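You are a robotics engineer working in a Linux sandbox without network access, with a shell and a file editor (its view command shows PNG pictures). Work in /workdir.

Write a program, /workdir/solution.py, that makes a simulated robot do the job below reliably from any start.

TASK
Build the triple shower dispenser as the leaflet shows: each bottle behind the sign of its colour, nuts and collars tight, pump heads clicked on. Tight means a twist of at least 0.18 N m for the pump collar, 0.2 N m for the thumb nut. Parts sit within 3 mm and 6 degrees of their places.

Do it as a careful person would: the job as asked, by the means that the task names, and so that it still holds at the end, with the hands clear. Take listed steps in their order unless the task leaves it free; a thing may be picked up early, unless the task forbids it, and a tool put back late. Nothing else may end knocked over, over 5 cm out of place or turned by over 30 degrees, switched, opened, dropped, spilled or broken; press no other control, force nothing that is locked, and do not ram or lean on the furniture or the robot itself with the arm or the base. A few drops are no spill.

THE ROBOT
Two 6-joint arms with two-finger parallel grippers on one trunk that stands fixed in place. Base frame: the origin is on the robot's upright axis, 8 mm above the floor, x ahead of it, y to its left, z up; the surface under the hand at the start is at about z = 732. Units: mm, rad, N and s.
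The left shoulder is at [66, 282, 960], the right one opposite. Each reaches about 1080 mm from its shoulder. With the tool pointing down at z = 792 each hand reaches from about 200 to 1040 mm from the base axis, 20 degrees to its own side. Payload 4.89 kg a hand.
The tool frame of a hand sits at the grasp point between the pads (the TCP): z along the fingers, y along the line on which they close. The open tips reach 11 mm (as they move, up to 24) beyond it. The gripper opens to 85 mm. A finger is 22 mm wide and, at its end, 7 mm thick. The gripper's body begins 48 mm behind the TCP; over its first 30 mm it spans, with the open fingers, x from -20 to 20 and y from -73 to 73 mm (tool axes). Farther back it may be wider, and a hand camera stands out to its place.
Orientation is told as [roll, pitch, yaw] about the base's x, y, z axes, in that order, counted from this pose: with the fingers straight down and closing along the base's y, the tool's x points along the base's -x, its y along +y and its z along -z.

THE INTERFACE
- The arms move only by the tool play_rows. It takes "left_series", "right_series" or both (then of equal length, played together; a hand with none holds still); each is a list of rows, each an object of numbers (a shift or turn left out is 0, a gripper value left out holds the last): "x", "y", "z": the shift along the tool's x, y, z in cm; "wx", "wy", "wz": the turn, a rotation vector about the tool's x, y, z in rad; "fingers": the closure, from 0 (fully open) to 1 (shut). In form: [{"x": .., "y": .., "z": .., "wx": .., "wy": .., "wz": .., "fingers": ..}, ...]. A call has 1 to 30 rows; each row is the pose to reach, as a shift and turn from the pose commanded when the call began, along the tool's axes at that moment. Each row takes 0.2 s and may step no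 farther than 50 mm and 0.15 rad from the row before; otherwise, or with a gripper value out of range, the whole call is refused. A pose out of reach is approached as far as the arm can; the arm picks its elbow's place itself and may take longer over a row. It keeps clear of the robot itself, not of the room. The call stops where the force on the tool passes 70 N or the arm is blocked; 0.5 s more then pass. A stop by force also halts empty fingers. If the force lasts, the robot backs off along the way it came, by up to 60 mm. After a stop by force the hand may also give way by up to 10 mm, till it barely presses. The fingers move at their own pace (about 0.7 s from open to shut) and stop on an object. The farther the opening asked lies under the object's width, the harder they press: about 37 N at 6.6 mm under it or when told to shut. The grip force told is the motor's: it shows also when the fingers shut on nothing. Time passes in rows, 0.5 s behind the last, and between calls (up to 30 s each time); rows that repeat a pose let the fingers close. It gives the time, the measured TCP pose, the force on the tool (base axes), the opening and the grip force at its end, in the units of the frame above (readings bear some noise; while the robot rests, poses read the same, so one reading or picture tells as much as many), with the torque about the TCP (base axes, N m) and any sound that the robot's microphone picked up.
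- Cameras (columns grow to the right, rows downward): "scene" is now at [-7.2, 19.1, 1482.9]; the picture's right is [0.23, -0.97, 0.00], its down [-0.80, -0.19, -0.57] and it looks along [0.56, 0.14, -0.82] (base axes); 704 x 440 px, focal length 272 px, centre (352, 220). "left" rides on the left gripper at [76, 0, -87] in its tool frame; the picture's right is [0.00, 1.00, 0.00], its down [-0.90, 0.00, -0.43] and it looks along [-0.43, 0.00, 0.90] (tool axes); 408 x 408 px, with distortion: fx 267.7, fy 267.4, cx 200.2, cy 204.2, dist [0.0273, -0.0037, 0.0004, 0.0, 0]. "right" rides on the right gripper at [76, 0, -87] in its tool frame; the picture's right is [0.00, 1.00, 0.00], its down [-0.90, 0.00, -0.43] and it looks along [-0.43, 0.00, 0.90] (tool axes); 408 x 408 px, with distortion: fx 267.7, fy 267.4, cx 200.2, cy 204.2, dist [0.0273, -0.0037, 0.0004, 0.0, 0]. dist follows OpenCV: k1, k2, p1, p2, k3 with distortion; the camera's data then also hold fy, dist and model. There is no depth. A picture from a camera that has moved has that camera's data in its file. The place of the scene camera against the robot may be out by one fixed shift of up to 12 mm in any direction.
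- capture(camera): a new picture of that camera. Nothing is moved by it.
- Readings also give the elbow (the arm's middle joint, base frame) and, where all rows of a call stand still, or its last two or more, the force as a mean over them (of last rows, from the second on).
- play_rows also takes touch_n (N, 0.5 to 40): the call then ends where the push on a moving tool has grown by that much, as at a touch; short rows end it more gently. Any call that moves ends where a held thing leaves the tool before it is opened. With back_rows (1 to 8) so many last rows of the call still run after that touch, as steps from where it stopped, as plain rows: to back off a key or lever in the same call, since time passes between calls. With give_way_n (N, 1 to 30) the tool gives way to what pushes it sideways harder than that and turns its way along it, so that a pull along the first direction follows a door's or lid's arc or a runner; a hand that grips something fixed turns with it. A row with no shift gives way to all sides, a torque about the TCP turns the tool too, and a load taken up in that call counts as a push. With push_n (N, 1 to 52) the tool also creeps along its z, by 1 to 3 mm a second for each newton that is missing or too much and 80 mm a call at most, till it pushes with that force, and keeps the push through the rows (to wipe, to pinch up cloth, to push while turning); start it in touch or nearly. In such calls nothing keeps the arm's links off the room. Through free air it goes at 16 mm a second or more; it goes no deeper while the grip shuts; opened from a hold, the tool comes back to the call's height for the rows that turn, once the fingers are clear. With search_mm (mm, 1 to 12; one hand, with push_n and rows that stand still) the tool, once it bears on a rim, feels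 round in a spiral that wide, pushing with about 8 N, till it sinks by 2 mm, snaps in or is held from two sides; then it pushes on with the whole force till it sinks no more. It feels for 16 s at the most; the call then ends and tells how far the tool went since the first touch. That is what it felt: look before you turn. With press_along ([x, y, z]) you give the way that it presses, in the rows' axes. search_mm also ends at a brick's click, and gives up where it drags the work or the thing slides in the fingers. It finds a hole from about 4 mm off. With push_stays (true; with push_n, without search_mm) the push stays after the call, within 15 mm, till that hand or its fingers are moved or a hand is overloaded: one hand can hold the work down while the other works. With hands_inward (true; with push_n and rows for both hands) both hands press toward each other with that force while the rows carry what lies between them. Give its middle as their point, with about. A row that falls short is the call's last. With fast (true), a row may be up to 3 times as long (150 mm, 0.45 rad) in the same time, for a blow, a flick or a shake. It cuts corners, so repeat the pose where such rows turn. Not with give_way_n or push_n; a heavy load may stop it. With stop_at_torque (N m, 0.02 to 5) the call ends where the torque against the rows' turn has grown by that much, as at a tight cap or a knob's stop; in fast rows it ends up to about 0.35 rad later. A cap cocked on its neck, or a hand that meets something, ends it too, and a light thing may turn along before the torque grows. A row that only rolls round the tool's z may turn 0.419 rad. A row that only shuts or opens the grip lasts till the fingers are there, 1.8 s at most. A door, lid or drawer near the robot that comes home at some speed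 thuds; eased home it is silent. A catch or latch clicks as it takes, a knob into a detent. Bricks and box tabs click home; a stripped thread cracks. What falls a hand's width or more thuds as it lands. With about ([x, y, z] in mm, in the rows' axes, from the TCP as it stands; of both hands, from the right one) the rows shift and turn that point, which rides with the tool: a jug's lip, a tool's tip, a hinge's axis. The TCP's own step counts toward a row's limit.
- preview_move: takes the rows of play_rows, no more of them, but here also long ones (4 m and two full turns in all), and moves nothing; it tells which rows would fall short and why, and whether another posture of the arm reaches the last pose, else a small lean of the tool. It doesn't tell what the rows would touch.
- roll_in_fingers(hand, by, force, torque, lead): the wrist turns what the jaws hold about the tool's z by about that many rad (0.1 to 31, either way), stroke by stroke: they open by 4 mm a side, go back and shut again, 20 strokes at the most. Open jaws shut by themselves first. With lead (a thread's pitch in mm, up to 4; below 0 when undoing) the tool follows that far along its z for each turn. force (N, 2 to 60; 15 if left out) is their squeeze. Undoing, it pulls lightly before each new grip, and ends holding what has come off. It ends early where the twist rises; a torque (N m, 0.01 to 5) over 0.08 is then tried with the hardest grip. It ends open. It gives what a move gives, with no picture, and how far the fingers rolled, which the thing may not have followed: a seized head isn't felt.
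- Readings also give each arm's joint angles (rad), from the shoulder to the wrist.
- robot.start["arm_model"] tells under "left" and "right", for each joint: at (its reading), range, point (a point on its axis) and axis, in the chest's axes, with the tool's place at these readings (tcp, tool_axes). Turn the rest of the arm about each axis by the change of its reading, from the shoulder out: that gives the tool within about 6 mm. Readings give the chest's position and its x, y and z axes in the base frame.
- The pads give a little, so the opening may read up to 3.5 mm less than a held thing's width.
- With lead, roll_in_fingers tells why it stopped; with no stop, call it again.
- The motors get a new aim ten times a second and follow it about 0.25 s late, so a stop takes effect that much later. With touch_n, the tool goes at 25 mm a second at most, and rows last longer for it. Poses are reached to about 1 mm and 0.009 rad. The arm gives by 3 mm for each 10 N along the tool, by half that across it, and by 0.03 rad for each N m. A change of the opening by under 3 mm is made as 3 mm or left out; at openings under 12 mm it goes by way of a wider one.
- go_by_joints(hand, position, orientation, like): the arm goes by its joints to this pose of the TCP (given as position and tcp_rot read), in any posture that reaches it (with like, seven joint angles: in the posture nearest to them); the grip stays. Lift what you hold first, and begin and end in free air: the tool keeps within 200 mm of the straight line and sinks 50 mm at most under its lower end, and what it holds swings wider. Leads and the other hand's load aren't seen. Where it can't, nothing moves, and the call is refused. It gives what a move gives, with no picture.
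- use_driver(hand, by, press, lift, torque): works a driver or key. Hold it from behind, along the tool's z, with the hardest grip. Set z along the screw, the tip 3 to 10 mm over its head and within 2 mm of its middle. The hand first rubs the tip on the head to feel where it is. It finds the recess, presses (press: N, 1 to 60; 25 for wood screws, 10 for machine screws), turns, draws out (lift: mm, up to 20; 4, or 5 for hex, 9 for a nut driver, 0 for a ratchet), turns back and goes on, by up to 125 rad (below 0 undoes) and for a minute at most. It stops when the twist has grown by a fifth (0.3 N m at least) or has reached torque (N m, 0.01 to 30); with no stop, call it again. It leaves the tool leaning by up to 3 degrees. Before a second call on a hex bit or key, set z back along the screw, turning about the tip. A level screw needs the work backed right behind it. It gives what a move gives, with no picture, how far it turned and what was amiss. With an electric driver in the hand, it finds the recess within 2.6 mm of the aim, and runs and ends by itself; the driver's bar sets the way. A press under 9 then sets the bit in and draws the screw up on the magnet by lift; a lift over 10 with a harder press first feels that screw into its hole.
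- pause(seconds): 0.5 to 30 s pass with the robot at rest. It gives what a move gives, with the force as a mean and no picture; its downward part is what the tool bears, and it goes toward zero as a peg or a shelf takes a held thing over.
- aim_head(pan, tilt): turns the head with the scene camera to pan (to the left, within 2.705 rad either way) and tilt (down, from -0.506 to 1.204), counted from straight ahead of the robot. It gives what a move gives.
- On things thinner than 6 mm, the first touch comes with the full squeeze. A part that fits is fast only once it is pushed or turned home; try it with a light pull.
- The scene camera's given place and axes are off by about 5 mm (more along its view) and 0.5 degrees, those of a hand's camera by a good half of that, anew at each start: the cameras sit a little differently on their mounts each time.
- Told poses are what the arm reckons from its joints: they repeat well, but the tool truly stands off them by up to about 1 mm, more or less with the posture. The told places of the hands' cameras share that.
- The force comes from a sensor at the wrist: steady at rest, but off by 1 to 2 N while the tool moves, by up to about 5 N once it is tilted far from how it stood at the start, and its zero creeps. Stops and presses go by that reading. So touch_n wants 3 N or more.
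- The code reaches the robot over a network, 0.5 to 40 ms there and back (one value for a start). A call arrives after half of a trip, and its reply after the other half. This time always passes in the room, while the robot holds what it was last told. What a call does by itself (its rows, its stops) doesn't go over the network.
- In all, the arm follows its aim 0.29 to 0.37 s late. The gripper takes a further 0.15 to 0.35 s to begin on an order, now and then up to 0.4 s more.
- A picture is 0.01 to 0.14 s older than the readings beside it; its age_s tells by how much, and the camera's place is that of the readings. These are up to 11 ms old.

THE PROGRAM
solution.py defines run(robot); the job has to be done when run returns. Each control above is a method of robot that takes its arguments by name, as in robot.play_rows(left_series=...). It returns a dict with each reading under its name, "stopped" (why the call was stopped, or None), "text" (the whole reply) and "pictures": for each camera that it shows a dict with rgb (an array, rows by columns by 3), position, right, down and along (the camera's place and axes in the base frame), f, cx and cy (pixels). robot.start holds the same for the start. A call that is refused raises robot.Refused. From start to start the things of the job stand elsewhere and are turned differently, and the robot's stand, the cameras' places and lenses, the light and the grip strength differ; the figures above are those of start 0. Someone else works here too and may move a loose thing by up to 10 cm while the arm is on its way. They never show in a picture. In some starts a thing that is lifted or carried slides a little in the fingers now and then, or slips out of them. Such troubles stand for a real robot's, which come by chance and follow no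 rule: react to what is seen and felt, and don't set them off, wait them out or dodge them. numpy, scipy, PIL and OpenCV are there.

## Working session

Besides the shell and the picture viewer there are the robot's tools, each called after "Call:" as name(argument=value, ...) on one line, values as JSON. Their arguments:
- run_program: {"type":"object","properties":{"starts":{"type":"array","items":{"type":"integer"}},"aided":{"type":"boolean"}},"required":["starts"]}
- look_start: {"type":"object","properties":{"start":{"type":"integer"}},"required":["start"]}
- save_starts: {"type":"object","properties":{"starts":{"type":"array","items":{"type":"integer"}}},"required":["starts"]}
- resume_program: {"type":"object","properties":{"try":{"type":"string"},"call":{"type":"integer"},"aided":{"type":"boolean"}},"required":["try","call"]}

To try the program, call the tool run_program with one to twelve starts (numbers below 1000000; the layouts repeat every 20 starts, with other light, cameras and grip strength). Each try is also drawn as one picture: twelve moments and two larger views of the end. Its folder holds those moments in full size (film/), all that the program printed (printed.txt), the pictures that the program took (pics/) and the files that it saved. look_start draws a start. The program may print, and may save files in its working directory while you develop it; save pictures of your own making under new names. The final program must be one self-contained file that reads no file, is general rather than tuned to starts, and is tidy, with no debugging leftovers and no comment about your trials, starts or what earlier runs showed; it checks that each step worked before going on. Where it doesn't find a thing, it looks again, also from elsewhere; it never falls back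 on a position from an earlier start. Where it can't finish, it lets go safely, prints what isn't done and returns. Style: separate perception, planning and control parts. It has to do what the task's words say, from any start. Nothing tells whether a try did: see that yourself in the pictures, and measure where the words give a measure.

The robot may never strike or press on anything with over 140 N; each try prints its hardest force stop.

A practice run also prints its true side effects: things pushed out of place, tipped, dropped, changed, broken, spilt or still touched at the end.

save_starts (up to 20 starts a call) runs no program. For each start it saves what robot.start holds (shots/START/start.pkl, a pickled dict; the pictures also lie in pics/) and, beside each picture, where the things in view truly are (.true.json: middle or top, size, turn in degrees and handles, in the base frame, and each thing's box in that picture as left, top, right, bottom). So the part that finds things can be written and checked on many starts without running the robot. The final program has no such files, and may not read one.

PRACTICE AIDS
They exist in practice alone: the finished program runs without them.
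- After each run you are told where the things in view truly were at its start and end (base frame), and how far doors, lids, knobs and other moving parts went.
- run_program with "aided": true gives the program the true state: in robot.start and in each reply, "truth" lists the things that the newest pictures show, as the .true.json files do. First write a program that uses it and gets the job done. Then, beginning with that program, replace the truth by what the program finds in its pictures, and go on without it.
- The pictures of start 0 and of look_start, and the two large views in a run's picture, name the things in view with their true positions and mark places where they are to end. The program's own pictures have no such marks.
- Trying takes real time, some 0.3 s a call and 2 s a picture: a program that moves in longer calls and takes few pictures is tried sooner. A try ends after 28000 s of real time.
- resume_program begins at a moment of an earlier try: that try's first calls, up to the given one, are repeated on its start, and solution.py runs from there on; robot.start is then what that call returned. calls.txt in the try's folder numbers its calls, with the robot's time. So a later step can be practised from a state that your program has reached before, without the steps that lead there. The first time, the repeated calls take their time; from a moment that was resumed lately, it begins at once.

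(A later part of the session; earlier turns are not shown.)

```bash
cd /workdir && cat src/30_vision.py src/40_search.py src/45_find.py
```

```text
# =============================================================================
# PERCEPTION: the models' edges are matched with edges in the hand cameras' pictures
# =============================================================================
ON_TABLE = np.array([20, 20, 0, 0, 0, 0.5])
UPRIGHT = np.array([20, 20, 10, 0, 0, 0.5])
ANY_WAY = np.array([20, 20, 10, 0.3, 0.3, 0.5])
PAINTS = ("dark", "blue", "green", "yellow", "wood", "pale")


class Calibration:
    """How a hand's camera truly sits on its mount, and how far the hand stands off its told place."""

    def __init__(self):
        self.mount, self.offset = np.eye(4), np.eye(4)


class View:
    """A picture from a hand camera, with the places of the camera and of its hand."""

    def __init__(self, picture, told_tool, opening, calibration):
        self.told_tool, self.opening, self.calibration = told_tool, opening, calibration
        self.rgb = np.asarray(picture["rgb"], np.float32)
        axes = np.column_stack([picture[key] for key in ("right", "down", "along")])
        self.told = pose(picture["position"], Rotation.from_matrix(axes).as_matrix())
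        self.focal = np.array([picture["f"], picture.get("fy", picture["f"])])
        self.centre = np.array([picture["cx"], picture["cy"]])
        self.distortion = np.array(picture.get("dist", np.zeros(5)), float)
        self.mask_gripper()

    def mask_gripper(self):
        self.clear = np.zeros(self.rgb.shape[:2], np.uint8)
        self.clear[3:-3, 3:-3] = 1
        for corners in fingers_and_palm(self.opening):
            outline = cv2.convexHull(self.project(apply(self.tool, corners))[0].round().astype(np.int32))
            cv2.fillConvexPoly(self.clear, outline, 0)
            cv2.polylines(self.clear, [outline], True, 0, 5)
        black = np.median(self.rgb[self.clear == 0], axis=0) + 3
        self.white = black / black.mean() * np.percentile(self.rgb[self.clear > 0].mean(1), 80)

    @property
    def camera(self):
        return self.calibration.offset @ self.told @ self.calibration.mount

    @property
    def tool(self):
        return self.calibration.offset @ self.told_tool

    @property
    def eye(self):
        return self.camera[:3, 3]

    def project(self, points):
        """Pixels and depths of points given in the base frame."""
        local = apply(inverse(self.camera), points)
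        flat = local[..., :2] / np.maximum(local[..., 2:], 5.0)
        return self._distort(flat) * self.focal + self.centre, local[..., 2]

    def _distort(self, flat):
        k1, k2, p1, p2, k3 = self.distortion
        x, y = flat[..., 0], flat[..., 1]
        r2 = np.minimum(x * x + y * y, 2.0)
        radial = 1 + r2 * (k1 + r2 * (k2 + r2 * k3))
        return np.stack([x * radial + 2 * p1 * x * y + p2 * (r2 + 2 * x * x),
                         y * radial + p1 * (r2 + 2 * y * y) + 2 * p2 * x * y], -1)

    def rays(self, pixels):
        seen = flat = (np.asarray(pixels, float) - self.centre) / self.focal
        for _ in range(4):
            flat = flat + seen - self._distort(flat)
        return np.concatenate([flat, np.ones_like(flat[..., :1])], -1) @ self.camera[:3, :3].T

    def on_level(self, pixels, z):
        rays = self.rays(pixels)
        return self.eye + rays * (z - self.eye[2]) / np.minimum(rays[..., 2:], -1e-3)

    def sees(self, pixels):
        """Whether pixels lie in the picture and off the gripper."""
        columns = np.clip(pixels[..., 0].round().astype(int), 0, self.clear.shape[1] - 1)
        rows = np.clip(pixels[..., 1].round().astype(int), 0, self.clear.shape[0] - 1)
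        return self.clear[rows, columns] > 0

    def paints(self, rgb):
        """How well colours of this picture suit each paint, from 0 to 1. The gripper gives the white balance."""
        red, green, blue = np.moveaxis(np.log((rgb + 3) / self.white), -1, 0)
        warm, gold, light = red - green, green - blue, (red + green + blue) / 3
        grey = ramp(np.hypot(warm, gold), 0.42, 0.27)
        return np.stack([grey * ramp(light, -0.3, -0.6),
                         ramp(warm + gold, -0.2, -0.4) * ramp(gold, 0, -0.1),
                         ramp(warm, -0.15, -0.3) * ramp(gold, -0.05, 0.1),
                         ramp(warm + 2 * gold, 0.8, 1.2) * ramp(warm, -0.15, -0.05),
                         ramp(warm + gold, 0.25, 0.45) * ramp(warm, 0.02, 0.12),
                         grey * ramp(light, -0.9, -0.55)], -1)


def ramp(value, zero, one):
    return np.clip((value - zero) / (one - zero), 0, 1)


def sample(image, pixels):
    pixels = np.asarray(pixels, np.float32)
    return cv2.remap(image, pixels[..., 0], pixels[..., 1], cv2.INTER_LINEAR, borderMode=cv2.BORDER_REPLICATE)


class Outline:
    """The edge points of a thing that one view shows."""

    def __init__(self, thing, view, others=(), masked=True):
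        shape, eye = thing.shape, thing.to_local(view.eye)
        sight = eye - shape.points
        front_a, front_b = (sight * shape.normal_a).sum(1) > 0, (sight * shape.normal_b).sum(1) > 0
        index = np.flatnonzero((front_a != front_b) | (shape.sharp & front_a))
        points = thing.to_base(shape.points[index])
        pixels, depth = view.project(points)
        keep = (depth > 20) & (view.sees(pixels) if masked else True)
        if keep.any():
            keep[keep] = ~shape.hides(eye, shape.points[index[keep]])
        for other in others:
            if other is not thing and keep.any():
                keep[keep] = ~other.hides(view.eye, points[keep])
        index, points, pixels, depth = index[keep], points[keep], pixels[keep], depth[keep]
        axes = thing.frame[:3, :3]
        along = view.project(points + 0.5 * shape.tangents[index] @ axes.T)[0] - pixels
        normals = unit(along)[:, ::-1] * (1, -1)
        outward = view.project(points + 0.5 * (shape.normal_a + shape.normal_b)[index] @ axes.T)[0] - pixels
        self.normals = normals * np.where((normals * outward).sum(1) < 0, -1, 1)[:, None]
        self.index, self.points, self.pixels, self.depth = index, points, pixels, depth
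        self.view, self.rim = view, (front_a != front_b)[index]
        self.sizes = 2 * length(along) * shape.sizes[index] * thing.scale

    def gradients(self):
        """How many pixels each point moves along its normal for a shift of 1 mm along each base axis."""
        flat = (self.pixels - self.view.centre) / self.view.focal
        local = np.column_stack([self.normals, -(self.normals * flat).sum(1)])
        return (local * self.view.focal[0] / self.depth[:, None]) @ self.view.camera[:3, :3].T

    def match(self, reach):
        """For each point the offset (pixels along its normal) and the strength of the best edge within reach."""
        if not len(self.points):
            return np.zeros(0), np.zeros(0)
        steps = np.arange(-np.ceil(2 * reach) - 3, np.ceil(2 * reach) + 4) / 2
        line = self.pixels[:, None] + steps[:, None] * self.normals[:, None]
        aside = (self.normals[:, ::-1] * (1, -1))[:, None]
        colours = sum(sample(self.view.rgb, line + k * aside) for k in (-1, 0, 1)) / 3
        change = colours[:, 4:] - colours[:, :-4]
        grey = change.mean(2, keepdims=True)
        strength = length(grey + 2.0 * (change - grey)) / np.sqrt(3)
        before, here, after = strength[:, :-2], strength[:, 1:-1], strength[:, 2:]
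        steps = steps[3:-3]
        worth = np.sqrt(here) * np.exp(-0.7 * (steps / reach) ** 2) * ((here >= before) & (here > after))
        best = np.arange(len(worth)), worth.argmax(1)
        bend = np.maximum(2 * here[best] - before[best] - after[best], 1e-6)
        offsets = steps[best[1]] + np.clip(0.25 * (after[best] - before[best]) / bend, -0.25, 0.25)
        return offsets, here[best] * (worth[best] > 0)

    def evidence(self, reach):
        """The offsets to the picture's edges, with a robust weight for each."""
        offsets, strength = self.match(reach)
        trust = strength ** 2 / (strength ** 2 + 8.0 ** 2) / (1 + (offsets / (0.3 * reach)) ** 2)
        return offsets, trust * self.sizes * np.where(self.rim, 1.0, 0.5)


def fit(thing, views, freedom, others=(), reaches=(8, 5, 3, 2, 2), axes=None):
    """Moves a thing onto its edges in the views.

    The freedom tells how far it may be off, in mm and rad, along and about the given axes (else the base's).
    """
    axes = np.eye(3) if axes is None else axes
    freedom, moved = np.asarray(freedom, float), np.zeros(6)
    for reach in reaches:
        normal, pull = np.eye(6), -moved
        pivot = thing.pivot
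        for view in views:
            outline = Outline(thing, view, others)
            offsets, weights = outline.evidence(reach)
            gradients = outline.gradients()
            rows = np.hstack([gradients @ axes, np.cross(outline.points - pivot, gradients) @ axes]) * freedom
            normal = normal + 0.5 * rows.T @ (rows * weights[:, None])
            pull = pull + 0.5 * rows.T @ (weights * offsets)
        step = np.linalg.solve(normal, pull)
        moved = moved + step
        move, spin = (step * freedom).reshape(2, 3) @ axes.T
        if SYMMETRY.get(thing.kind) == ANY_TURN:
            spin = spin - thing.frame[:3, 2] * (thing.frame[:3, 2] @ spin)
        thing.frame = nudged(thing.frame, move, spin, pivot)
    return agreement(thing, views, others)


def agreement(thing, views, others=()):
    """The share of a thing's visible outline that lies on edges in the pictures."""
    found, total = 0.0, 10.0
    for view in views:
        outline = Outline(thing, view, others)
        offsets, strength = outline.match(2.5)
        sizes = outline.sizes * np.where(outline.rim, 1.0, 0.3)
        found += sizes @ (np.clip(strength / 6 - 0.3, 0, 1) * np.exp(-0.5 * (offsets / 0.9) ** 2))
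        total += sizes.sum()
    return found / total


# =============================================================================
# PERCEPTION: searching the table, and calibrating the cameras
# =============================================================================
PAINT_OF = {"stand": "dark", "collar": "dark", "head": "dark", "nut": "yellow", "rack": "wood", "holder": "wood",
            "board": "wood", "tray": "pale", "bar": "pale", "insert": "pale", "leaflet": "pale"}
DIRECTIONS = 8


def paint_index(thing):
    return PAINTS.index(thing.colour or PAINT_OF[thing.kind])


def likeness(thing, views, others=()):
    """How well a thing's outline and paint agree with the views, from 0 to 1."""
    found, total = 0.0, 1e-6
    for view in views:
        outline = Outline(thing, view, others)
        if outline.rim.any():
            inside = (outline.pixels - 2 * outline.normals)[outline.rim]
            found += outline.sizes[outline.rim] @ view.paints(sample(view.rgb, inside[None])[0])[:, paint_index(thing)]
            total += outline.sizes[outline.rim].sum()
    return agreement(thing, views, others) * ramp(found / total, 0.0, 0.5)


class Chart:
    """Maps of a part of the table at several heights: edges by direction, and paints, merged from several views."""

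    def __init__(self, views, level, low, high, cell):
        self.views, self.level, self.low, self.cell = views, level, np.array(low, float), cell
        self.size = np.ceil((np.array(high) - low) / cell).astype(int)
        self.margin = round(120 / cell)
        self.features = [self._features(view) for view in views]
        self.layers = {}

    def _features(self, view):
        xs, ys = (self.low[i] + self.cell * np.arange(-self.margin, self.size[i] + self.margin) for i in (0, 1))
        points = np.stack(np.broadcast_arrays(xs, ys[:, None], self.level), -1)
        pixels, depth = view.project(points)
        rgb = sample(cv2.GaussianBlur(view.rgb, (0, 0), 0.7), pixels)
        tone = np.log(rgb + 0.25 * view.white.astype(np.float32))
        tone = 2 * tone - tone.mean(2, keepdims=True)
        dx, dy = cv2.Sobel(tone, -1, 1, 0, scale=0.25), cv2.Sobel(tone, -1, 0, 1, scale=0.25)
        xx, xy, yy = ((a * b).mean(2) for a, b in ((dx, dx), (dx, dy), (dy, dy)))
        angles = np.arange(DIRECTIONS, dtype=np.float32) * 2 * PI / DIRECTIONS
        edges = ((xx - yy)[..., None] * np.cos(angles) + 2 * xy[..., None] * np.sin(angles))
        edges = np.maximum(edges / (xx + yy + 0.06 ** 2)[..., None], 0) ** 2
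        edges = 0.5 * edges + 0.5 * cv2.dilate(edges, None)
        weight = cv2.erode((view.sees(pixels) & (depth > 30)).astype(np.uint8), None) * (
            (view.eye[2] - self.level) / length(points - view.eye) ** 2 * 400) ** 3
        return (np.dstack([edges, view.paints(rgb), np.ones_like(xx)]) * weight[..., None]).astype(np.float32)

    def layer(self, height):
        height = 6 * round(height / 6)
        if height not in self.layers:
            total = 0
            for view, features in zip(self.views, self.features):
                zoom = (view.eye[2] - self.level) / (view.eye[2] - self.level - height)
                offset = (view.eye[:2] - self.low) / self.cell * (1 - zoom) + self.margin
                total = total + cv2.warpAffine(features, np.column_stack([np.eye(2) * zoom, offset]),
                                               self.size.tolist(), flags=cv2.INTER_LINEAR | cv2.WARP_INVERSE_MAP)
            maps = np.moveaxis(255 * total[..., :-1] / (total[..., -1:] + 0.002), -1, 0).astype(np.uint8)
            maps[:, [0, -1]] = maps[:, :, [0, -1]] = 0
            self.layers[height] = maps
        return self.layers[height]

    def probes(self, thing, count=60):
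        """Points on the thing's outline as seen from above, with their normals and a point just inside each."""
        shape, axes = thing.shape, thing.frame[:3, :3]
        up_a, up_b = shape.normal_a @ axes[2] > 0.05, shape.normal_b @ axes[2] > 0.05
        index = np.flatnonzero(((up_a != up_b) | (shape.sharp & up_a)) & (abs(shape.tangents @ axes[2]) < 0.95))
        points = thing.to_base(shape.points[index])
        index = index[~shape.hides(thing.to_local(thing.pivot + 3000 * UP), shape.points[index])
                      & (points[:, 2] < self.level + 150)]
        edges = np.cumsum(shape.sizes[index])
        index = index[np.searchsorted(edges, (np.arange(count) * 0.618 % 1) * edges[-1])]
        inside = shape.points[index] - 1.8 * (shape.normal_a + shape.normal_b)[index]
        normals = bearing(shape.tangents[index] @ axes.T) + PI / 2
        return thing.to_base(shape.points[index]), normals, thing.to_base(inside), shape.owner[index] >= 0

    def candidates(self, thing, count):
        """The likeliest places of a thing that keeps its height and tilt, but may be anywhere and turned any way."""
        points, normals, insides, solid = self.probes(thing)
        middle = thing.pivot
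        extent = length((points - middle)[:, :2]).max()
        paint = DIRECTIONS + paint_index(thing)
        first = np.argmax(solid)
        painted = self.layer(insides[first, 2] - self.level)[paint] > 50
        found = []
        for yaw in np.linspace(0, 2 * PI, int(np.ceil(2 * PI * extent / (1.6 * self.cell))), endpoint=False):
            spin = turn(2, yaw)[:2, :2] / self.cell
            direction = np.round((normals + yaw) / PI * DIRECTIONS).astype(int) % DIRECTIONS

            def lookup(point, channel):
                column, row = np.clip(cells + np.round(spin @ (point - middle)[:2]).astype(int), 0, self.size - 1).T
                return self.layer(point[2] - self.level)[channel, row, column] / 255

            cells = np.argwhere(painted & (self.layer(points[first, 2] - self.level)[direction[first]] > 25))[:, ::-1]
            cells = cells - np.round(spin @ (points[first] - middle)[:2]).astype(int)
            edge_sum, paint_sum = np.zeros((2, len(cells)))
            for i in range(len(points)):
                edge_sum += lookup(points[i], direction[i])
                paint_sum += lookup(insides[i], paint) if solid[i] else 0
                if i in (7, 19, len(points) - 1):
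                    best = np.argsort(-edge_sum * (paint_sum + 1))[:{7: 1500, 19: 200}.get(i, 8 * count)]
                    cells, edge_sum, paint_sum = cells[best], edge_sum[best], paint_sum[best]
            scores = edge_sum / len(points) * np.sqrt(paint_sum / solid.sum())
            found.append(np.column_stack([scores, self.low + cells * self.cell, np.full(len(cells), yaw)]))
        found, places = np.vstack(found), []
        while len(found) and len(places) < count:
            score, x, y, yaw = found[found[:, 0].argmax()]
            places.append((score, nudged(thing.frame, (x - middle[0], y - middle[1], 0), yaw * UP, middle)))
            found = found[(length(found[:, 1:3] - (x, y)) > 12)]
        return places


class Pads:
    """The edges of a hand's open finger pads, in a blend of several of its pictures that washes out the scene."""
    SHAPE = Shape([block(11, 3.5, -25, 11, y=y) for y in (-46.05, 46.05)], step=1.0)

    def __init__(self, views):
        self.view = copy.copy(views[0])
        self.view.rgb = np.percentile([view.rgb for view in views], 70, axis=0).astype(np.float32)

    def outline(self):
        outline = Outline(Thing("pads", self.view.tool, 1.0, shape=self.SHAPE), self.view, masked=False)
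        x, y, z = self.SHAPE.points[outline.index].T
        outline.sizes = outline.sizes * (outline.rim & (abs(y) < 43) & (z > -22) & ((abs(x) < 8) | (z < 8)))
        return outline

    def rough_mount(self):
        """Tries all shifts of the camera for the one that has the pads' outline dark inside and light outside."""
        view = self.view
        view.calibration.mount = np.eye(4)
        outline = self.outline()
        points, normals = outline.points[outline.sizes > 0], outline.normals[outline.sizes > 0]
        shifts = np.array(list(itertools.product(np.arange(-10, 10.1, 0.8), repeat=3)))
        pixels = view.project(points - (shifts @ view.camera[:3, :3].T)[:, None])[0]
        light = np.log(view.rgb.mean(2) + 5)
        contrast = np.minimum(sample(light, pixels + 2 * normals) - sample(light, pixels - 2 * normals), 0.8)
        view.calibration.mount = pose(shifts[contrast.sum(1).argmax()])


def calibrate(stand, views, pads, reaches):
    """Adjusts the stand's place and size, the cameras' mounts and the offset between the arms together."""
    freedom = np.r_[5, 5, 10, 0.1, 0.05, 1, 1, 1, np.tile([3, 3, 3, 0.007, 0.007, 0.007], 2)]
    hands = {pair.view.calibration: (sign, slice(first, first + 6)) for pair, sign, first in zip(pads, (1, -1), (8, 14))}
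    for reach in reaches:
        normal, pull = np.eye(20), np.zeros(20)
        pull[5:8] = -pads[0].view.calibration.offset[:3, 3]
        for index, outline in enumerate([Outline(stand, view) for view in views] + [pair.outline() for pair in pads]):
            on_stand, view = index < len(views), outline.view
            offsets, weights = outline.evidence(reach if on_stand else min(reach, 3))
            gradients, axes, (sign, columns) = outline.gradients(), view.camera[:3, :3], hands[view.calibration]
            rows = np.zeros((len(offsets), 20))
            rows[:, columns] = -np.hstack([gradients @ axes, np.cross(outline.points - view.eye, gradients) @ axes])
            if on_stand:
                levers = outline.points - stand.position
                rows[:, :8] = np.column_stack([gradients, np.cross(levers, gradients)[:, 2],
                                               (levers * gradients).sum(1), -sign * gradients])
            rows, weights = rows * freedom, weights * (1 if on_stand else 10)
            normal += rows.T @ (rows * weights[:, None])
            pull += rows.T @ (weights * offsets)
        step = np.linalg.solve(normal, pull) * freedom
        stand.frame = nudged(stand.frame, step[:3], step[3] * UP)
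        stand.scale *= 1 + step[4]
        for calibration, (sign, columns) in hands.items():
            calibration.offset = nudged(calibration.offset, sign * step[5:8])
            calibration.mount = calibration.mount @ nudged(np.eye(4), *np.split(step[columns], 2))


# =============================================================================
# PERCEPTION: finding the things
# =============================================================================
TABLE_GUESS = 738.0
TABLE_AREA = (200, -650), (1200, 800)
KIT = ([("rack", None, 1), ("holder", None, 1), ("bar", None, 1)] + [("bottle", colour, 1) for colour in COLOUR_ORDER]
       + [("tray", None, 1), ("collar", None, 3), ("nut", None, 2), ("head", None, 3), ("board", None, 1), ("insert", None, 3)])


def find_stand(views, pads):
    """Finds the stand and calibrates the cameras on it; None where it is not seen."""
    chart = Chart(views, TABLE_GUESS, (250, -450), (1100, 550), 4.0)
    places = [(score, Thing("stand", frame, scale)) for scale in np.arange(0.92, 1.09, 0.04)
              for score, frame in chart.candidates(Thing("stand", shift(z=TABLE_GUESS), scale), 1)]
    calibrations = [pair.view.calibration for pair in pads]
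    rough, results = [dict(vars(calibration)) for calibration in calibrations], []

    def restore(states):
        for calibration, state in zip(calibrations, states):
            vars(calibration).update(state)

    for (_, guess), angle in itertools.product(ranked(places)[:2], (0, PI)):
        restore(rough)
        stand = guess.at(guess.frame @ turn(2, angle))
        calibrate(stand, views, pads, (8, 6, 4, 3, 2))
        results.append((agreement(stand, views), stand, [dict(vars(calibration)) for calibration in calibrations]))
    _, stand, states = ranked(results + [(0.55, None, rough)])[0]
    restore(states)
    return stand


def find_leaflet(stand, views):
    """The leaflet leans behind the stand, where the pictures show the most print on white."""
    def print_on_white(view):
        light, patch = np.log(cv2.GaussianBlur(view.rgb.mean(2), (0, 0), 0.8) + 10), np.ones((9, 9), np.uint8)
        ink = cv2.morphologyEx(light, cv2.MORPH_BLACKHAT, patch) > 0.1
        paper = view.paints(cv2.dilate(view.rgb, patch))[..., PAINTS.index("pale")]
        return ((ramp(cv2.blur(ink * paper * view.clear, (21, 21)), 0, 0.1) - 0.5) * view.clear).astype(np.float32)

    prints = [print_on_white(view) for view in views]
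    sheet = np.array([(across, up, up) for across in np.linspace(-1, 1, 16) for up in np.linspace(0, 1, 10)])
    sheet = sheet * SHAPES["leaflet"].corners.max(0)
    best = np.r_[stand.position[:2] + (270, 0), -PI / 2, 0.98]
    for spans, counts in (((210, 400, 0.4, 0), (15, 17, 7, 1)), ((24, 36, 0.1, 0.08), (5, 5, 5, 5)),
                          ((8, 12, 0.03, 0.03), (5, 5, 3, 5))):
        grid = best + list(itertools.product(*(np.linspace(-span, span, count) for span, count in zip(spans, counts))))
        x, y, yaw, scale = grid.T[..., None]
        flat = (sheet[:, 0] + 1j * sheet[:, 1]) * scale * np.exp(1j * yaw) + x + 1j * y
        points = np.stack([flat.real, flat.imag, stand.position[2] + sheet[:, 2] * scale], -1)
        values = np.array([sample(image, view.project(points)[0]) for view, image in zip(views, prints)])
        best = grid[(values.sum(0) / ((values != 0).sum(0) + 0.3) * scale ** 2).mean(1).argmax()]
    leaflet = Thing("leaflet", shift(*best[:2], stand.position[2]) @ turn(2, best[2]), best[3])
    fit(leaflet, views, (0, 20, 0, 0, 0, 0.05), [stand], axes=leaflet.frame[:3, :3])
    return leaflet


def ranked(scored):
    return sorted(scored, key=lambda item: -item[0])


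def nearest_views(thing, views):
    return sorted(views, key=lambda view: length(view.eye - thing.pivot) - 300 * view.sees(view.project(thing.pivot)[0]))[:4]


def settle(thing, views, others, level):
    """Polishes a fit. Other starts, a free height and a tilt are taken where they suit better. Gives likeness and thing."""
    def tried(frame, freedom, reaches, doubt):
        trial = thing.at(frame)
        fit(trial, views, freedom, others, reaches)
        return (likeness(trial, views, others) - doubt) * (trial.heights[0] > level - 2.5), trial

    best = likeness(thing, views, others), thing
    if SYMMETRY.get(thing.kind, 2) == 2:
        for direction in unit(np.cross(UP, thing.frame[:3, 0])), thing.frame[:3, 0]:
            best = ranked([best] + [tried(nudged(best[1].frame, direction * way), ON_TABLE, (3, 2, 2), 0.002)
                                    for way in (-9, -6, -3, 3, 6, 9)])[0]
    if thing.kind in RESTS:
        for freedom, reaches, doubt in ((UPRIGHT, (3, 2, 2), 0.004), (ANY_WAY, (5, 4, 3, 2, 2), 0.04)):
            best = ranked([best, tried(best[1].frame, freedom, reaches, doubt)])[0]
    return best


def search(wanted, chart, others, count=1, guesses=()):
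    """The likeliest things of the wanted kind on a chart that are none of the others, each with its likeness."""
    def stands_free(thing, neighbours):
        return all(thing.gap(other) > -2.0 for other in neighbours if {thing.kind, other.kind} not in NESTED) and not any(
            other.kind == "leaflet" and (abs(other.to_local(thing.pivot) - (0, 300, 0)) < (220, 300, 300)).all()
            for other in neighbours)

    fixture, seats = SEATS.get(wanted.kind, (None, ()))
    frames = list(guesses) + [other.place(*seat) for other in others if other.kind == fixture for seat in seats]
    for index, (down, height) in enumerate(RESTS.get(wanted.kind, [(-UP, 0)])):
        places = chart.candidates(wanted.resting(down, chart.level + height * wanted.scale), count + 12)
        frames += [frame for _, frame in places if stands_free(wanted.at(frame), others)][:count + 2 * (index == 0)]
    rough = []
    for thing in map(wanted.at, frames):
        views = nearest_views(thing, chart.views)
        fit(thing, views, ON_TABLE, others, (6, 4, 3, 2))
        if not any(length(thing.pivot - other.pivot) < 2 and thing.frame[2, 2] == other.frame[2, 2] for _, other, _ in rough):
            rough.append((likeness(thing, views, others) + 0.02 * thing.frame[2, 2], thing, views))
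    found = []
    settled = [settle(thing, views, others, chart.level) for _, thing, views in ranked(rough)[:2 * count + 1]]
    for score, thing in ranked(settled):
        if len(found) < count and stands_free(thing, others + [other for _, other in found]):
            found.append((score, thing))
    return found


def find_kit(stand, views):
    """All that the views show on the table."""
    things = [stand, find_leaflet(stand, views)]
    chart = Chart(views, stand.position[2], *TABLE_AREA, 3.0)
    for kind, colour, count in KIT:
        found = [result for scale in ((0.88, 0.94, 1.0) if kind == "board" else (stand.scale,))
                 for result in search(Thing(kind, np.eye(4), scale, colour), chart, things, count)]
        things += [thing for score, thing in ranked(found)[:count] if score > 0.3]
    bars = [thing for thing in things if thing.kind == "bar" and thing.position[2] > chart.level + 8]
    return things + [Thing("trestle", bar.place(z=-15.6), stand.scale) for bar in bars]
```

```bash
cd /workdir && cat src/50_reach.py src/60_plan.py src/70_arm.py
```

```text
# =============================================================================
# PLANNING: reach, clearance, paths, views and grasps
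# =============================================================================
TOOL_DOWN = pose(axes=np.diag([-1.0, 1.0, -1.0]))
CAMERA_AT = np.array([76.0, 0.0, -87.0])
CAMERA_TILT = 0.445
FULL_OPENING = 85.0
LIMB_RADIUS = 65.0


def lean_and_yaw(tool):
    """Splits a tool's attitude into a yaw about the vertical and a lean (a level rotation vector)."""
    axis = np.cross(-UP, tool[:3, 2])
    lean = unit(axis) * np.arctan2(length(axis), -tool[2, 2])
    level = Rotation.from_rotvec(-lean).as_matrix() @ tool[:3, :3]
    return lean, bearing(-level[:, 0])


def tool_pose(position, yaw=0.0, lean=(0, 0, 0)):
    return nudged(pose(position) @ turn(2, yaw) @ TOOL_DOWN, spin=lean)


def camera_pose(target, distance, yaw, tilt):
    """The tool pose whose camera looks at a target, facing the yaw and tilted from straight down."""
    tool = turn(2, yaw) @ turn(1, CAMERA_TILT - tilt) @ TOOL_DOWN
    sight = np.array([np.cos(yaw) * np.sin(tilt), np.sin(yaw) * np.sin(tilt), -np.cos(tilt)])
    return pose(target - distance * sight - tool[:3, :3] @ CAMERA_AT) @ tool


def straight(start, end, step, turn_step=0.13, least=1):
    move, spin = difference(start, end)
    count = int(max(least, np.ceil(length(move) / step), np.ceil(length(spin) / turn_step)))
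    return [nudged(start, move * i / count, spin * i / count) for i in range(1, count + 1)]


class Reach:
    """The inverse kinematics of one arm, in its elbow-up posture."""

    def __init__(self, model, chest):
        points, axes = np.array(model["point"]) + chest, np.array(model["axis"])
        self.base = points[0]
        self.upper = length(np.cross(points[3] - points[1], axes[1]))
        self.fore = length(np.cross(points[4] - points[3], axes[1]))
        self.aside = (points[5] - points[0]) @ axes[1]
        self.wrist = abs((points[6] - points[5]) @ axes[5])
        self.hand = abs((np.array(model["tcp"]) + chest - points[5]) @ axes[6])
        self.roll_limit = model["range"][-1][1]

    def heading(self, tool):
        wrist = tool[..., :3, 3] - self.hand * tool[..., :3, 2] - self.base
        return bearing(wrist) - np.arcsin(self.aside / np.maximum(length(wrist[..., :2]), abs(self.aside)))

    def posture(self, tool):
        """For one pose or many: the room (mm) left to the ends of the reach, the wrist's roll, and the wrist's joints."""
        heading, fingers, camera_side = self.heading(tool), tool[..., :3, 2], tool[..., :3, 0]
        ahead = np.stack([np.cos(heading), np.sin(heading), 0 * heading], -1)
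        across = np.cross(UP, ahead)
        link = unit(np.cross(fingers, across))
        wrist = tool[..., :3, 3] - self.hand * fingers - self.base
        joint = wrist - self.wrist * link
        span = np.hypot(dot(joint, ahead), joint[..., 2])
        roll = np.arctan2(dot(camera_side, np.cross(fingers, link)), -dot(camera_side, link))
        nearest = np.clip(-dot(self.base[:2], joint[..., :2]) / length(joint[..., :2]) ** 2, 0, 1)
        to_trunk = length(self.base[:2] + nearest[..., None] * joint[..., :2])
        room = np.min([self.upper + self.fore - span, span - 165, 200 * (self.roll_limit - abs(roll)),
                       300 * (0.93 - abs(dot(fingers, across))), dot(joint, ahead) - 60, 3 * (to_trunk - 215)], axis=0)
        return room, roll, self.base + np.array([wrist, joint, joint - self.aside * across])

    def room(self, tool):
        return self.posture(tool)[0]

    def cost(self, tool):
        """How awkward tool poses are; infinite where they are out of reach or the fingers do not point down enough."""
        room, roll, _ = self.posture(tool)
        tilt = np.arccos(np.clip(-tool[..., 2, 2], -1, 1))
        crossing = ramp(abs(tool[..., 1, 3] - self.base[1]), 250, 850)
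        cost = 2 * tilt + 4 * abs(tool[..., 2, 1]) + 0.1 * abs(roll) + ramp(room, 50, 6) + 0.8 * crossing
        return np.where((room < 6) | (tilt > 1.16), np.inf, cost)

    def sweep(self, start, end, step=40.0):
        """Poses along a line on which the wrist turns the way that keeps it inside its range."""
        (lean_a, yaw_a), (lean_b, yaw_b) = lean_and_yaw(start), lean_and_yaw(end)
        yaw_a, yaw_b = (near + wrap(yaw - near) for yaw, near in
                        ((yaw_a, self.heading(start) + self.posture(start)[1]),
                         (yaw_b, self.heading(end) + self.posture(end)[1])))
        move = end[:3, 3] - start[:3, 3]
        count = int(max(1, np.ceil(length(move) / step), np.ceil((abs(yaw_b - yaw_a) + length(lean_b - lean_a)) / 0.14)))
        return [tool_pose(start[:3, 3] + move * t, yaw_a + (yaw_b - yaw_a) * t, lean_a + (lean_b - lean_a) * t)
                for t in np.arange(1, count + 1) / count]


class Scene:
    """The table and all that is known to be on it."""

    def __init__(self, things):
        self.things, self.fitted = things, {}
        self.stand, self.leaflet = self.all("stand")[0], self.all("leaflet")[0]
        self.level = self.stand.position[2]
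        self.area = ConvexHull([thing.position[:2] for thing in things]).equations

    def all(self, kind):
        return [thing for thing in self.things if thing.kind == kind]

    def loose(self, kind, colour):
        return [thing for thing in self.all(kind) if thing.colour == colour and thing not in self.fitted.values()]

    def besides(self, thing):
        return [other for other in self.things if other is not thing]

    def move_stand(self, frame):
        change = frame @ inverse(self.stand.frame)
        for thing in (self.stand, *self.fitted.values()):
            thing.frame = change @ thing.frame

    def clearance(self, body, ignore=(), cap=20.0):
        gaps = [body.gap(thing, cap + 10) - 10 if thing.kind == "leaflet" else body.gap(thing, cap)
                for thing in self.things if thing not in ignore]
        return min(gaps + [cap, body.heights[0] - self.level])

    def arm_clearance(self, reach, tool, opening, ignore=(), cap=20.0):
        """The clearance of a hand and its wrist; below zero where the pose is out of reach."""
        room, _, joints = reach.posture(tool)
        if room < 3:
            return -100.0
        to_wall = self.leaflet.position[0] + 190 - joints[:, 0].max()
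        wrist = min(self.leaflet.distance_to(joints, cap + LIMB_RADIUS), to_wall) - LIMB_RADIUS
        return min(wrist, self.clearance(hand(tool, opening), ignore, cap))

    def lift_height(self, part, frame):
        """How far a part has to rise from a frame to come clear of what it rests in."""
        below = [thing for thing in self.besides(part) if part.at(frame).gap(thing) < 1.5]
        heights = (h for h in range(10, 130, 10) if all(part.at(raised(frame, h)).gap(thing) > 3 for thing in below))
        return max(next(heights, 130) + 10, 30)


def parking_pose(side):
    sign = 1 if side == "left" else -1
    return tool_pose((380, 700 * sign, 1140), 0.8 * sign)


def survey_poses(side, attempt):
    """High poses from which a hand sees its half of the table; they differ from one attempt to the next."""
    outer, inner = (500, 200) if side == "left" else (-400, -100)
    yaw = (0, 0.7, -0.7)[attempt % 3]
    return [camera_pose(np.array([x, y - 120 * yaw, 1220]), 0, yaw, 0.26)
            for x, y in ((380, outer), (680, outer), (680, inner), (380, inner))]


def calibration_poses(reach, stand):
    """Poses over the stand that differ in the wrist's roll."""
    out = unit((stand.position - reach.base) * (1, 1, 0))
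    poses = [tool_pose(stand.position, bearing(out), np.cross(-UP, out) * lean) @ shift(z=-250) for lean in np.arange(0, 1, 0.05)]
    tool = next((tool for tool in poses if reach.room(tool) > 15), poses[-1])
    return [tool @ turn(2, reach.posture(tool)[1] - roll) for roll in np.linspace(-2.5, 2.5, 5)]


def plan_path(scene, reach, start, end, opening, load=None):
    """A free way between two tool poses; a long one runs high if it can. The load is what the hand holds at the start."""
    def clearance(tool):
        free = scene.arm_clearance(reach, tool, opening, [load])
        return min(free, scene.clearance(load.at(tool @ inverse(start) @ load.frame), [load])) if load else free

    def over(tool, height, pull):
        toward = (reach.base + (480, -0.2 * reach.base[1], 0) - tool[:3, 3]) * (1, 1, 0)
        return nudged(tool, unit(toward) * min(pull, length(toward)) + UP * (height - tool[2, 3]))

    lowest = max(start[2, 3], end[2, 3])
    hanging = start[2, 3] - load.heights[0] if load else 25
    cruise = max(lowest, scene.level + hanging + min(160, length(end[:2, 3] - start[:2, 3])))
    needed = [18, np.clip(clearance(start) - 1, -20, 8), np.clip(clearance(end) - 1, 0, 8)]
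    options = itertools.product((0, 50, 120, 300), lowest + np.arange(0, 360, 30))
    for pull, height in sorted(options, key=lambda option: option[0] + abs(option[1] - cruise)):
        corners = [start, over(start, height, pull), over(end, height, pull), end]
        legs = list(zip(corners, corners[1:]))
        if min(map(reach.room, corners[1:])) >= 3 and all(
                clearance(tool) >= least for i, least in zip((1, 0, 2), needed) for tool in reach.sweep(*legs[i], 20.0)):
            return [tool for a, b in legs if not np.allclose(a, b, atol=1e-3) for tool in reach.sweep(a, b)]
    return None


def plan_view(scene, reach, target, distance, yaw, tilt=0.4):
    """A free tool pose whose camera looks at the target, as near as may be to the wished direction."""
    options = itertools.product(np.arange(-8, 8) * PI / 8, (-0.3, 0, 0.25, 0.5, 0.75), (0, 40, 90, 160))
    for swing, lean, back in sorted(options, key=lambda o: abs(o[0]) + 2 * abs(o[1]) + o[2] / 70):
        tool = camera_pose(target, distance + back, yaw + swing, tilt + lean)
        if reach.room(tool) > 20 and tool[2, 2] < -0.6 and scene.arm_clearance(reach, tool, FULL_OPENING, cap=30) >= 30:
            return tool
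    return None


ROUND = np.arange(ANY_TURN) * 2 * PI / ANY_TURN
ACROSS, ALONG = np.array([0, PI]), np.array([0.5 * PI, 1.5 * PI])
# Where a part may be pinched: point, turns about its axis, width, reach of the tips beyond the point, cost.
PINCHES = {
    "tray": [((x, y, 15), ACROSS, 2.8, 6, abs(x) / 40) for x in (0, -45, 45) for y in (-14.5, 14.5)]
    + [((x, 0, 11), ACROSS, 31.8, 6, 3) for x in (-45, 0, 45)],
    "sign": [((0, 0, 22), ACROSS, 4, 7, 0), ((0, 0, 18), ALONG, 49.8, 5, 3)],
    "bottle": [((0, 0, 106), ROUND, 24.6, 13, 0)] + [((0, 0, z), ROUND[::6], 49.4, 12, 2) for z in (70, 50)],
    "bar": [((x, 0, 2.5), ACROSS, 43.4, 6, abs(x) / 15) for x in (0, -33, 33)],
    "nut": [((0, 0, 10.5), ROUND, 26, 6.5, 0)],
    "collar": [((0, 0, 10), ROUND, 31.8, 6.5, 0)],
    "insert": [((0, 0, 111), ROUND, 15.3, 5.5, 0)],
    "head": [((0, 0, 19.5), ALONG, 23.6, 9, 0), ((0, 0, 19.5), np.r_[ALONG - 0.45, ALONG + 0.45], 23.6, 9, 1),
             ((0, 0, 5), ROUND, 18.4, 5, 3)],
}
PLAY, HOVER = 11.0, 45.0


class Grasp:
    """A pose of the tool in a part's frame."""

    def __init__(self, part, frame, width, cost):
        self.part, self.frame, self.width, self.cost = part, frame, width, cost
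        self.opening = width + PLAY

    def sound(self):
        """Whether the shut hand meets the part with the faces of its pads alone."""
        return self.part.kind == "tray" or hand(self.frame, self.width + 2).gap(self.part) > 0


@functools.cache
def grasps(kind, scale):
    part, found = Thing(kind, np.eye(4), scale), []
    for point, turns, width, bite, cost in PINCHES[kind]:
        tilts = np.radians(np.arange(-45, 46, 15) if kind in ("tray", "bar") else np.arange(-165, 181, 15))
        for angle, tilt, shorter in itertools.product(turns, tilts, (0, 2.5, 5)):
            frame = (pose(np.array(point) * scale) @ turn(2, angle) @ turn(1, tilt) @ TOOL_DOWN
                     @ shift(z=bite * scale - shorter - tip_depth(width * scale)))
            found.append(Grasp(part, frame, width * scale, cost + 0.5 * shorter))
    return found


class Move:
    """A way to take a part to a goal: the arm, the grasp, the lift at the start and the straight descent at the end."""

    def __init__(self, arm, grasp, goal, lift, descent):
        self.arm, self.grasp, self.goal, self.lift, self.descent = arm, grasp, goal, lift, descent
        self.final = True


def plan_moves(scene, arms, part, frame, goals, descent, goal_costs=0.0, coaxial=False):
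    """The moves that take a part from a frame to one of the goals, the easiest first."""
    @functools.cache
    def free(arm, grasp, index):
        tool = (frame if index is None else goals[index]) @ grasp.frame
        return grasp.sound and all(scene.arm_clearance(arm.reach, tool @ shift(z=-back), grasp.opening, [part]) > 1.2
                                   for back in (0, 15, HOVER))

    def cost(arm, tools, rise):
        ends = (raised(tools, rise), tools @ shift(z=-HOVER))
        return np.max([arm.reach.cost(poses) for poses in (tools, *ends)], axis=0)

    lift = scene.lift_height(part, frame)
    options = [grasp for grasp in grasps(part.kind, part.scale)
               if (frame @ grasp.frame)[2, 2] < -0.4 and (not coaxial or grasp.frame[2, 2] < -0.999)]
    if not options:
        return
    frames, own = np.array([grasp.frame for grasp in options]), np.array([grasp.cost for grasp in options])
    costs = np.array([(own + cost(arm, frame @ frames, lift))[:, None] + goal_costs
                      + cost(arm, np.array(goals) @ frames[:, None], descent + 15) for arm in arms])
    for flat in np.argsort(costs, axis=None)[:min(np.isfinite(costs).sum(), 3000)]:
        arm, grasp, goal = np.unravel_index(flat, costs.shape)
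        if free(arms[arm], options[grasp], None) and free(arms[arm], options[grasp], goal):
            yield Move(arms[arm], options[grasp], goals[goal], lift, descent)


class Step:
    """A step of the leaflet: a part and its place in the stand.

    The part comes straight down from the entry height and is first stopped at the landing height, both counted from
    its place. Where it has a host, it is centred on that earlier part.
    """

    def __init__(self, kind, place, entry, landing=0.0, colour=None, host=None):
        self.kind, self.place, self.entry, self.landing = kind, place, entry, landing
        self.colour, self.host = colour, host

    def __str__(self):
        side = ("left ", "middle ", "right ")[1 + int(np.sign(self.place[0]))]
        return (f"{self.colour} " if self.colour else "" if self.kind in ("tray", "bar") else side) + self.kind

    def goals(self, scene):
        frame = scene.stand.place(*self.place)
        if self.host:
            host = scene.fitted[self.host]
            frame[:2, 3] = host.to_base(host.shape.corners.max(0) * UP)[:2]
        return [frame @ turn(2, 2 * PI * i / SYMMETRY[self.kind]) for i in range(SYMMETRY[self.kind])]

    def goal_near(self, scene, frame):
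        return min(self.goals(scene), key=lambda goal: length(difference(goal, frame)[1]))


def leaflet_steps():
    columns = list(zip((-PITCH, 0, PITCH), COLOUR_ORDER))
    tray = Step("tray", (0, TRAY_Y, PLATE), 9)
    signs = [Step("sign", (x, SIGN_Y, PLATE), 9, colour=colour) for x, colour in columns]
    bottles = [Step("bottle", (x, ROW_Y, PLATE), 24, colour=colour) for x, colour in columns]
    bar = Step("bar", (0, ROW_Y, POST_SHOULDER), 25)
    nuts = [Step("nut", (x, ROW_Y, POST_SHOULDER + BAR_TOP), 16, 7.3) for x in (-POST_X, POST_X)]
    inserts = [Step("insert", (*step.place[:2], PLATE + BOTTLE_TOP - FLANGE), 101, host=step) for step in bottles]
    collars = [Step("collar", (*step.place[:2], 116.2), 45, 5.0, host=step) for step in bottles]
    heads = [Step("head", (*step.place[:2], 150.6), 11, 7.5, host=step) for step in collars]
    return [tray, *signs, *bottles, bar, *nuts, *inserts, *collars, *heads]


# The torque (N m) to which a part is tightened, and its thread's lead.
THREADS = {"nut": (0.3, 1.2), "collar": (0.27, 3.0)}


def plan_fitting(scene, arms, part, frame, step):
    """The easiest move that takes a part from a frame straight to its place in the stand."""
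    keep_face = np.array([0, 4]) if step.kind == "sign" else 0.0
    moves = plan_moves(scene, arms, part, frame, step.goals(scene), step.entry * part.scale, keep_face, step.kind in THREADS)
    return next(moves, None)


def free_spots(scene, part, count):
    """Places on the bare table, among the kit and handy for both arms, with room round them for a part."""
    def room(spot):
        column = np.array([(*spot, scene.level + height) for height in (4, 60, 110)])
        return min(thing.distance_to(column, wanted) for thing in scene.besides(part))

    wanted = part.shape.radius * part.scale + 55
    spots = np.array(list(itertools.product(range(330, 900, 30), range(-420, 450, 30))), float)
    spots = spots[(spots @ scene.area[:, :2].T + scene.area[:, 2]).max(1) < 0]
    spots = spots[np.argsort([length(spot - (520, 0)) - 12 * room(spot) for spot in spots])]
    chosen = []
    while len(spots) and len(chosen) < count:
        chosen.append(spots[0])
        spots = spots[length(spots - spots[0]) > 120]
    return chosen


def plan_relay(scene, arms, part, step):
    """A move to a free spot on the table from which a second move takes the part to its place."""
    for spot in free_spots(scene, part, 3):
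        resting = part.resting(-UP, scene.level)
        for yaw in np.arange(4) * PI / 2:
            frame = shift(*spot) @ turn(2, yaw) @ resting.frame
            if all(part.at(frame).gap(thing) > 8 for thing in scene.besides(part)):
                move = next(plan_moves(scene, arms, part, part.frame, [frame], 10), None)
                if move and plan_fitting(scene, arms, part, frame, step):
                    move.final = False
                    return move
    return None


# =============================================================================
# CONTROL: one arm
# =============================================================================
POSE_SCATTER = np.diag([0.35] * 3 + [0.003] * 3) ** 2


class Trouble(Exception):
    """A step did not work out."""


class Arm:
    def __init__(self, robot, side):
        self.robot, self.side, self.calibration = robot, side, Calibration()
        self.reach = Reach(robot.start["arm_model"][side], np.array(robot.start["chest position"]))
        self.load, self.hold, self.width = None, None, 0.0
        self.read(robot.start)
        self.told_aim, self.doubt, self.resting = self.told, 0.1 * POSE_SCATTER, True

    @property
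    def tool(self):
        return self.calibration.offset @ self.told

    @property
    def aim(self):
        return self.calibration.offset @ self.told_aim

    @aim.setter
    def aim(self, tool):
        self.told_aim = inverse(self.calibration.offset) @ tool

    def read(self, reply):
        def value(name):
            return np.array(reply[f"{self.side}_{name}"], float)

        self.told = pose(value("position"), Rotation.from_euler("xyz", value("tcp_rot")).as_matrix()) @ TOOL_DOWN
        self.force, self.opening = value("contact_force"), float(value("opening"))
        self.stopped, self.heard = reply["stopped"] or "", str(reply.get("heard", ""))
        if self.load:
            self.load.frame = self.tool @ self.hold

    def check_load(self):
        if self.load and ("left the tool" in self.stopped or self.opening < max(self.width - 5, 0.3 * self.width)):
            lost, self.load = self.load, None
            raise Trouble(f"the {lost} slipped out of the fingers")

    def rows(self, poses, opening=None):
        rows = []
        for target in poses:
            step = inverse(self.aim) @ target
            values = np.r_[step[:3, 3] / 10, Rotation.from_matrix(step[:3, :3]).as_rotvec()]
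            rows.append(dict(zip(("x", "y", "z", "wx", "wy", "wz"), values.tolist())))
            if opening is not None:
                rows[-1]["fingers"] = float(np.clip(1 - opening / FULL_OPENING, 0, 1))
        return {f"{self.side}_series": rows}

    def play(self, poses, opening=None, **options):
        """Runs through the poses, a row each; tells whether the last was reached without a stop."""
        for first in range(0, len(poses), 30):
            batch, start = poses[first:first + 30], self.aim
            self.read(self.robot.play_rows(**self.rows(batch, opening), **options))
            self.aim, self.resting = batch[-1], False
            move = self.aim[:3, 3] - start[:3, 3]
            lever = np.block([[np.eye(3), np.cross(move, np.eye(3))], [np.zeros((3, 3)), np.eye(3)]])
            self.doubt = lever @ self.doubt @ lever.T
            if "on the row's line" in self.stopped:
                self.aim = nudged(self.aim, unit(move) * (unit(move) @ difference(self.aim, self.tool)[0]))
                self.doubt[:3, :3] += 0.2 * np.outer(unit(move), unit(move))
            elif self.stopped or {"push_n", "give_way_n"} & set(options):
                self.lose_aim()
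            self.check_load()
            if self.stopped:
                return False
        return True

    def line(self, tool, step=10.0, **options):
        reached = self.play(straight(self.aim, tool, step), **options)
        self.rest()
        return reached

    def feel(self, move, force=4.0):
        """Moves slowly by a vector; tells whether something was touched on the way."""
        return not self.line(nudged(self.aim, move), 3.0, touch_n=force)

    def push_down(self, force, **options):
        self.play([self.aim] * 8, push_n=force, press_along=(-self.aim[2, :3]).tolist(), **options)

    def roll(self, angle, lead, **options):
        """Turns what is between the fingers and lets go of it; tells why the turning stopped."""
        self.load = None
        self.read(self.robot.roll_in_fingers(hand=self.side, by=angle, force=15, lead=float(np.sign(angle) * lead), **options))
        self.lose_aim()
        return self.stopped

    def fingers(self, opening):
        self.load = None
        if abs(opening - self.opening) > 1:
            self.play([self.aim], opening)
            self.rest()

    def lose_aim(self):
        self.aim, self.doubt, self.resting = self.tool, 4 * POSE_SCATTER, False

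    def rest(self):
        """Lets the arm settle. Rows count from the commanded pose, so its estimate is corrected by the reading."""
        if not self.resting:
            self.read(self.robot.pause(seconds=0.5))
            self.resting = True
            miss = np.r_[difference(self.aim, self.tool)]
            if length(miss[:3]) > 3 or length(miss[3:]) > 0.03:
                self.doubt = 1000 * POSE_SCATTER
            gain = self.doubt @ np.linalg.inv(self.doubt + POSE_SCATTER)
            self.aim = nudged(self.aim, *np.split(gain @ miss, 2))
            self.doubt = self.doubt - gain @ self.doubt + 0.01 * POSE_SCATTER

    def look(self):
        self.rest()
        picture = self.robot.capture(camera=self.side)["pictures"][self.side]
        return View(picture, self.told, self.opening, self.calibration)
```

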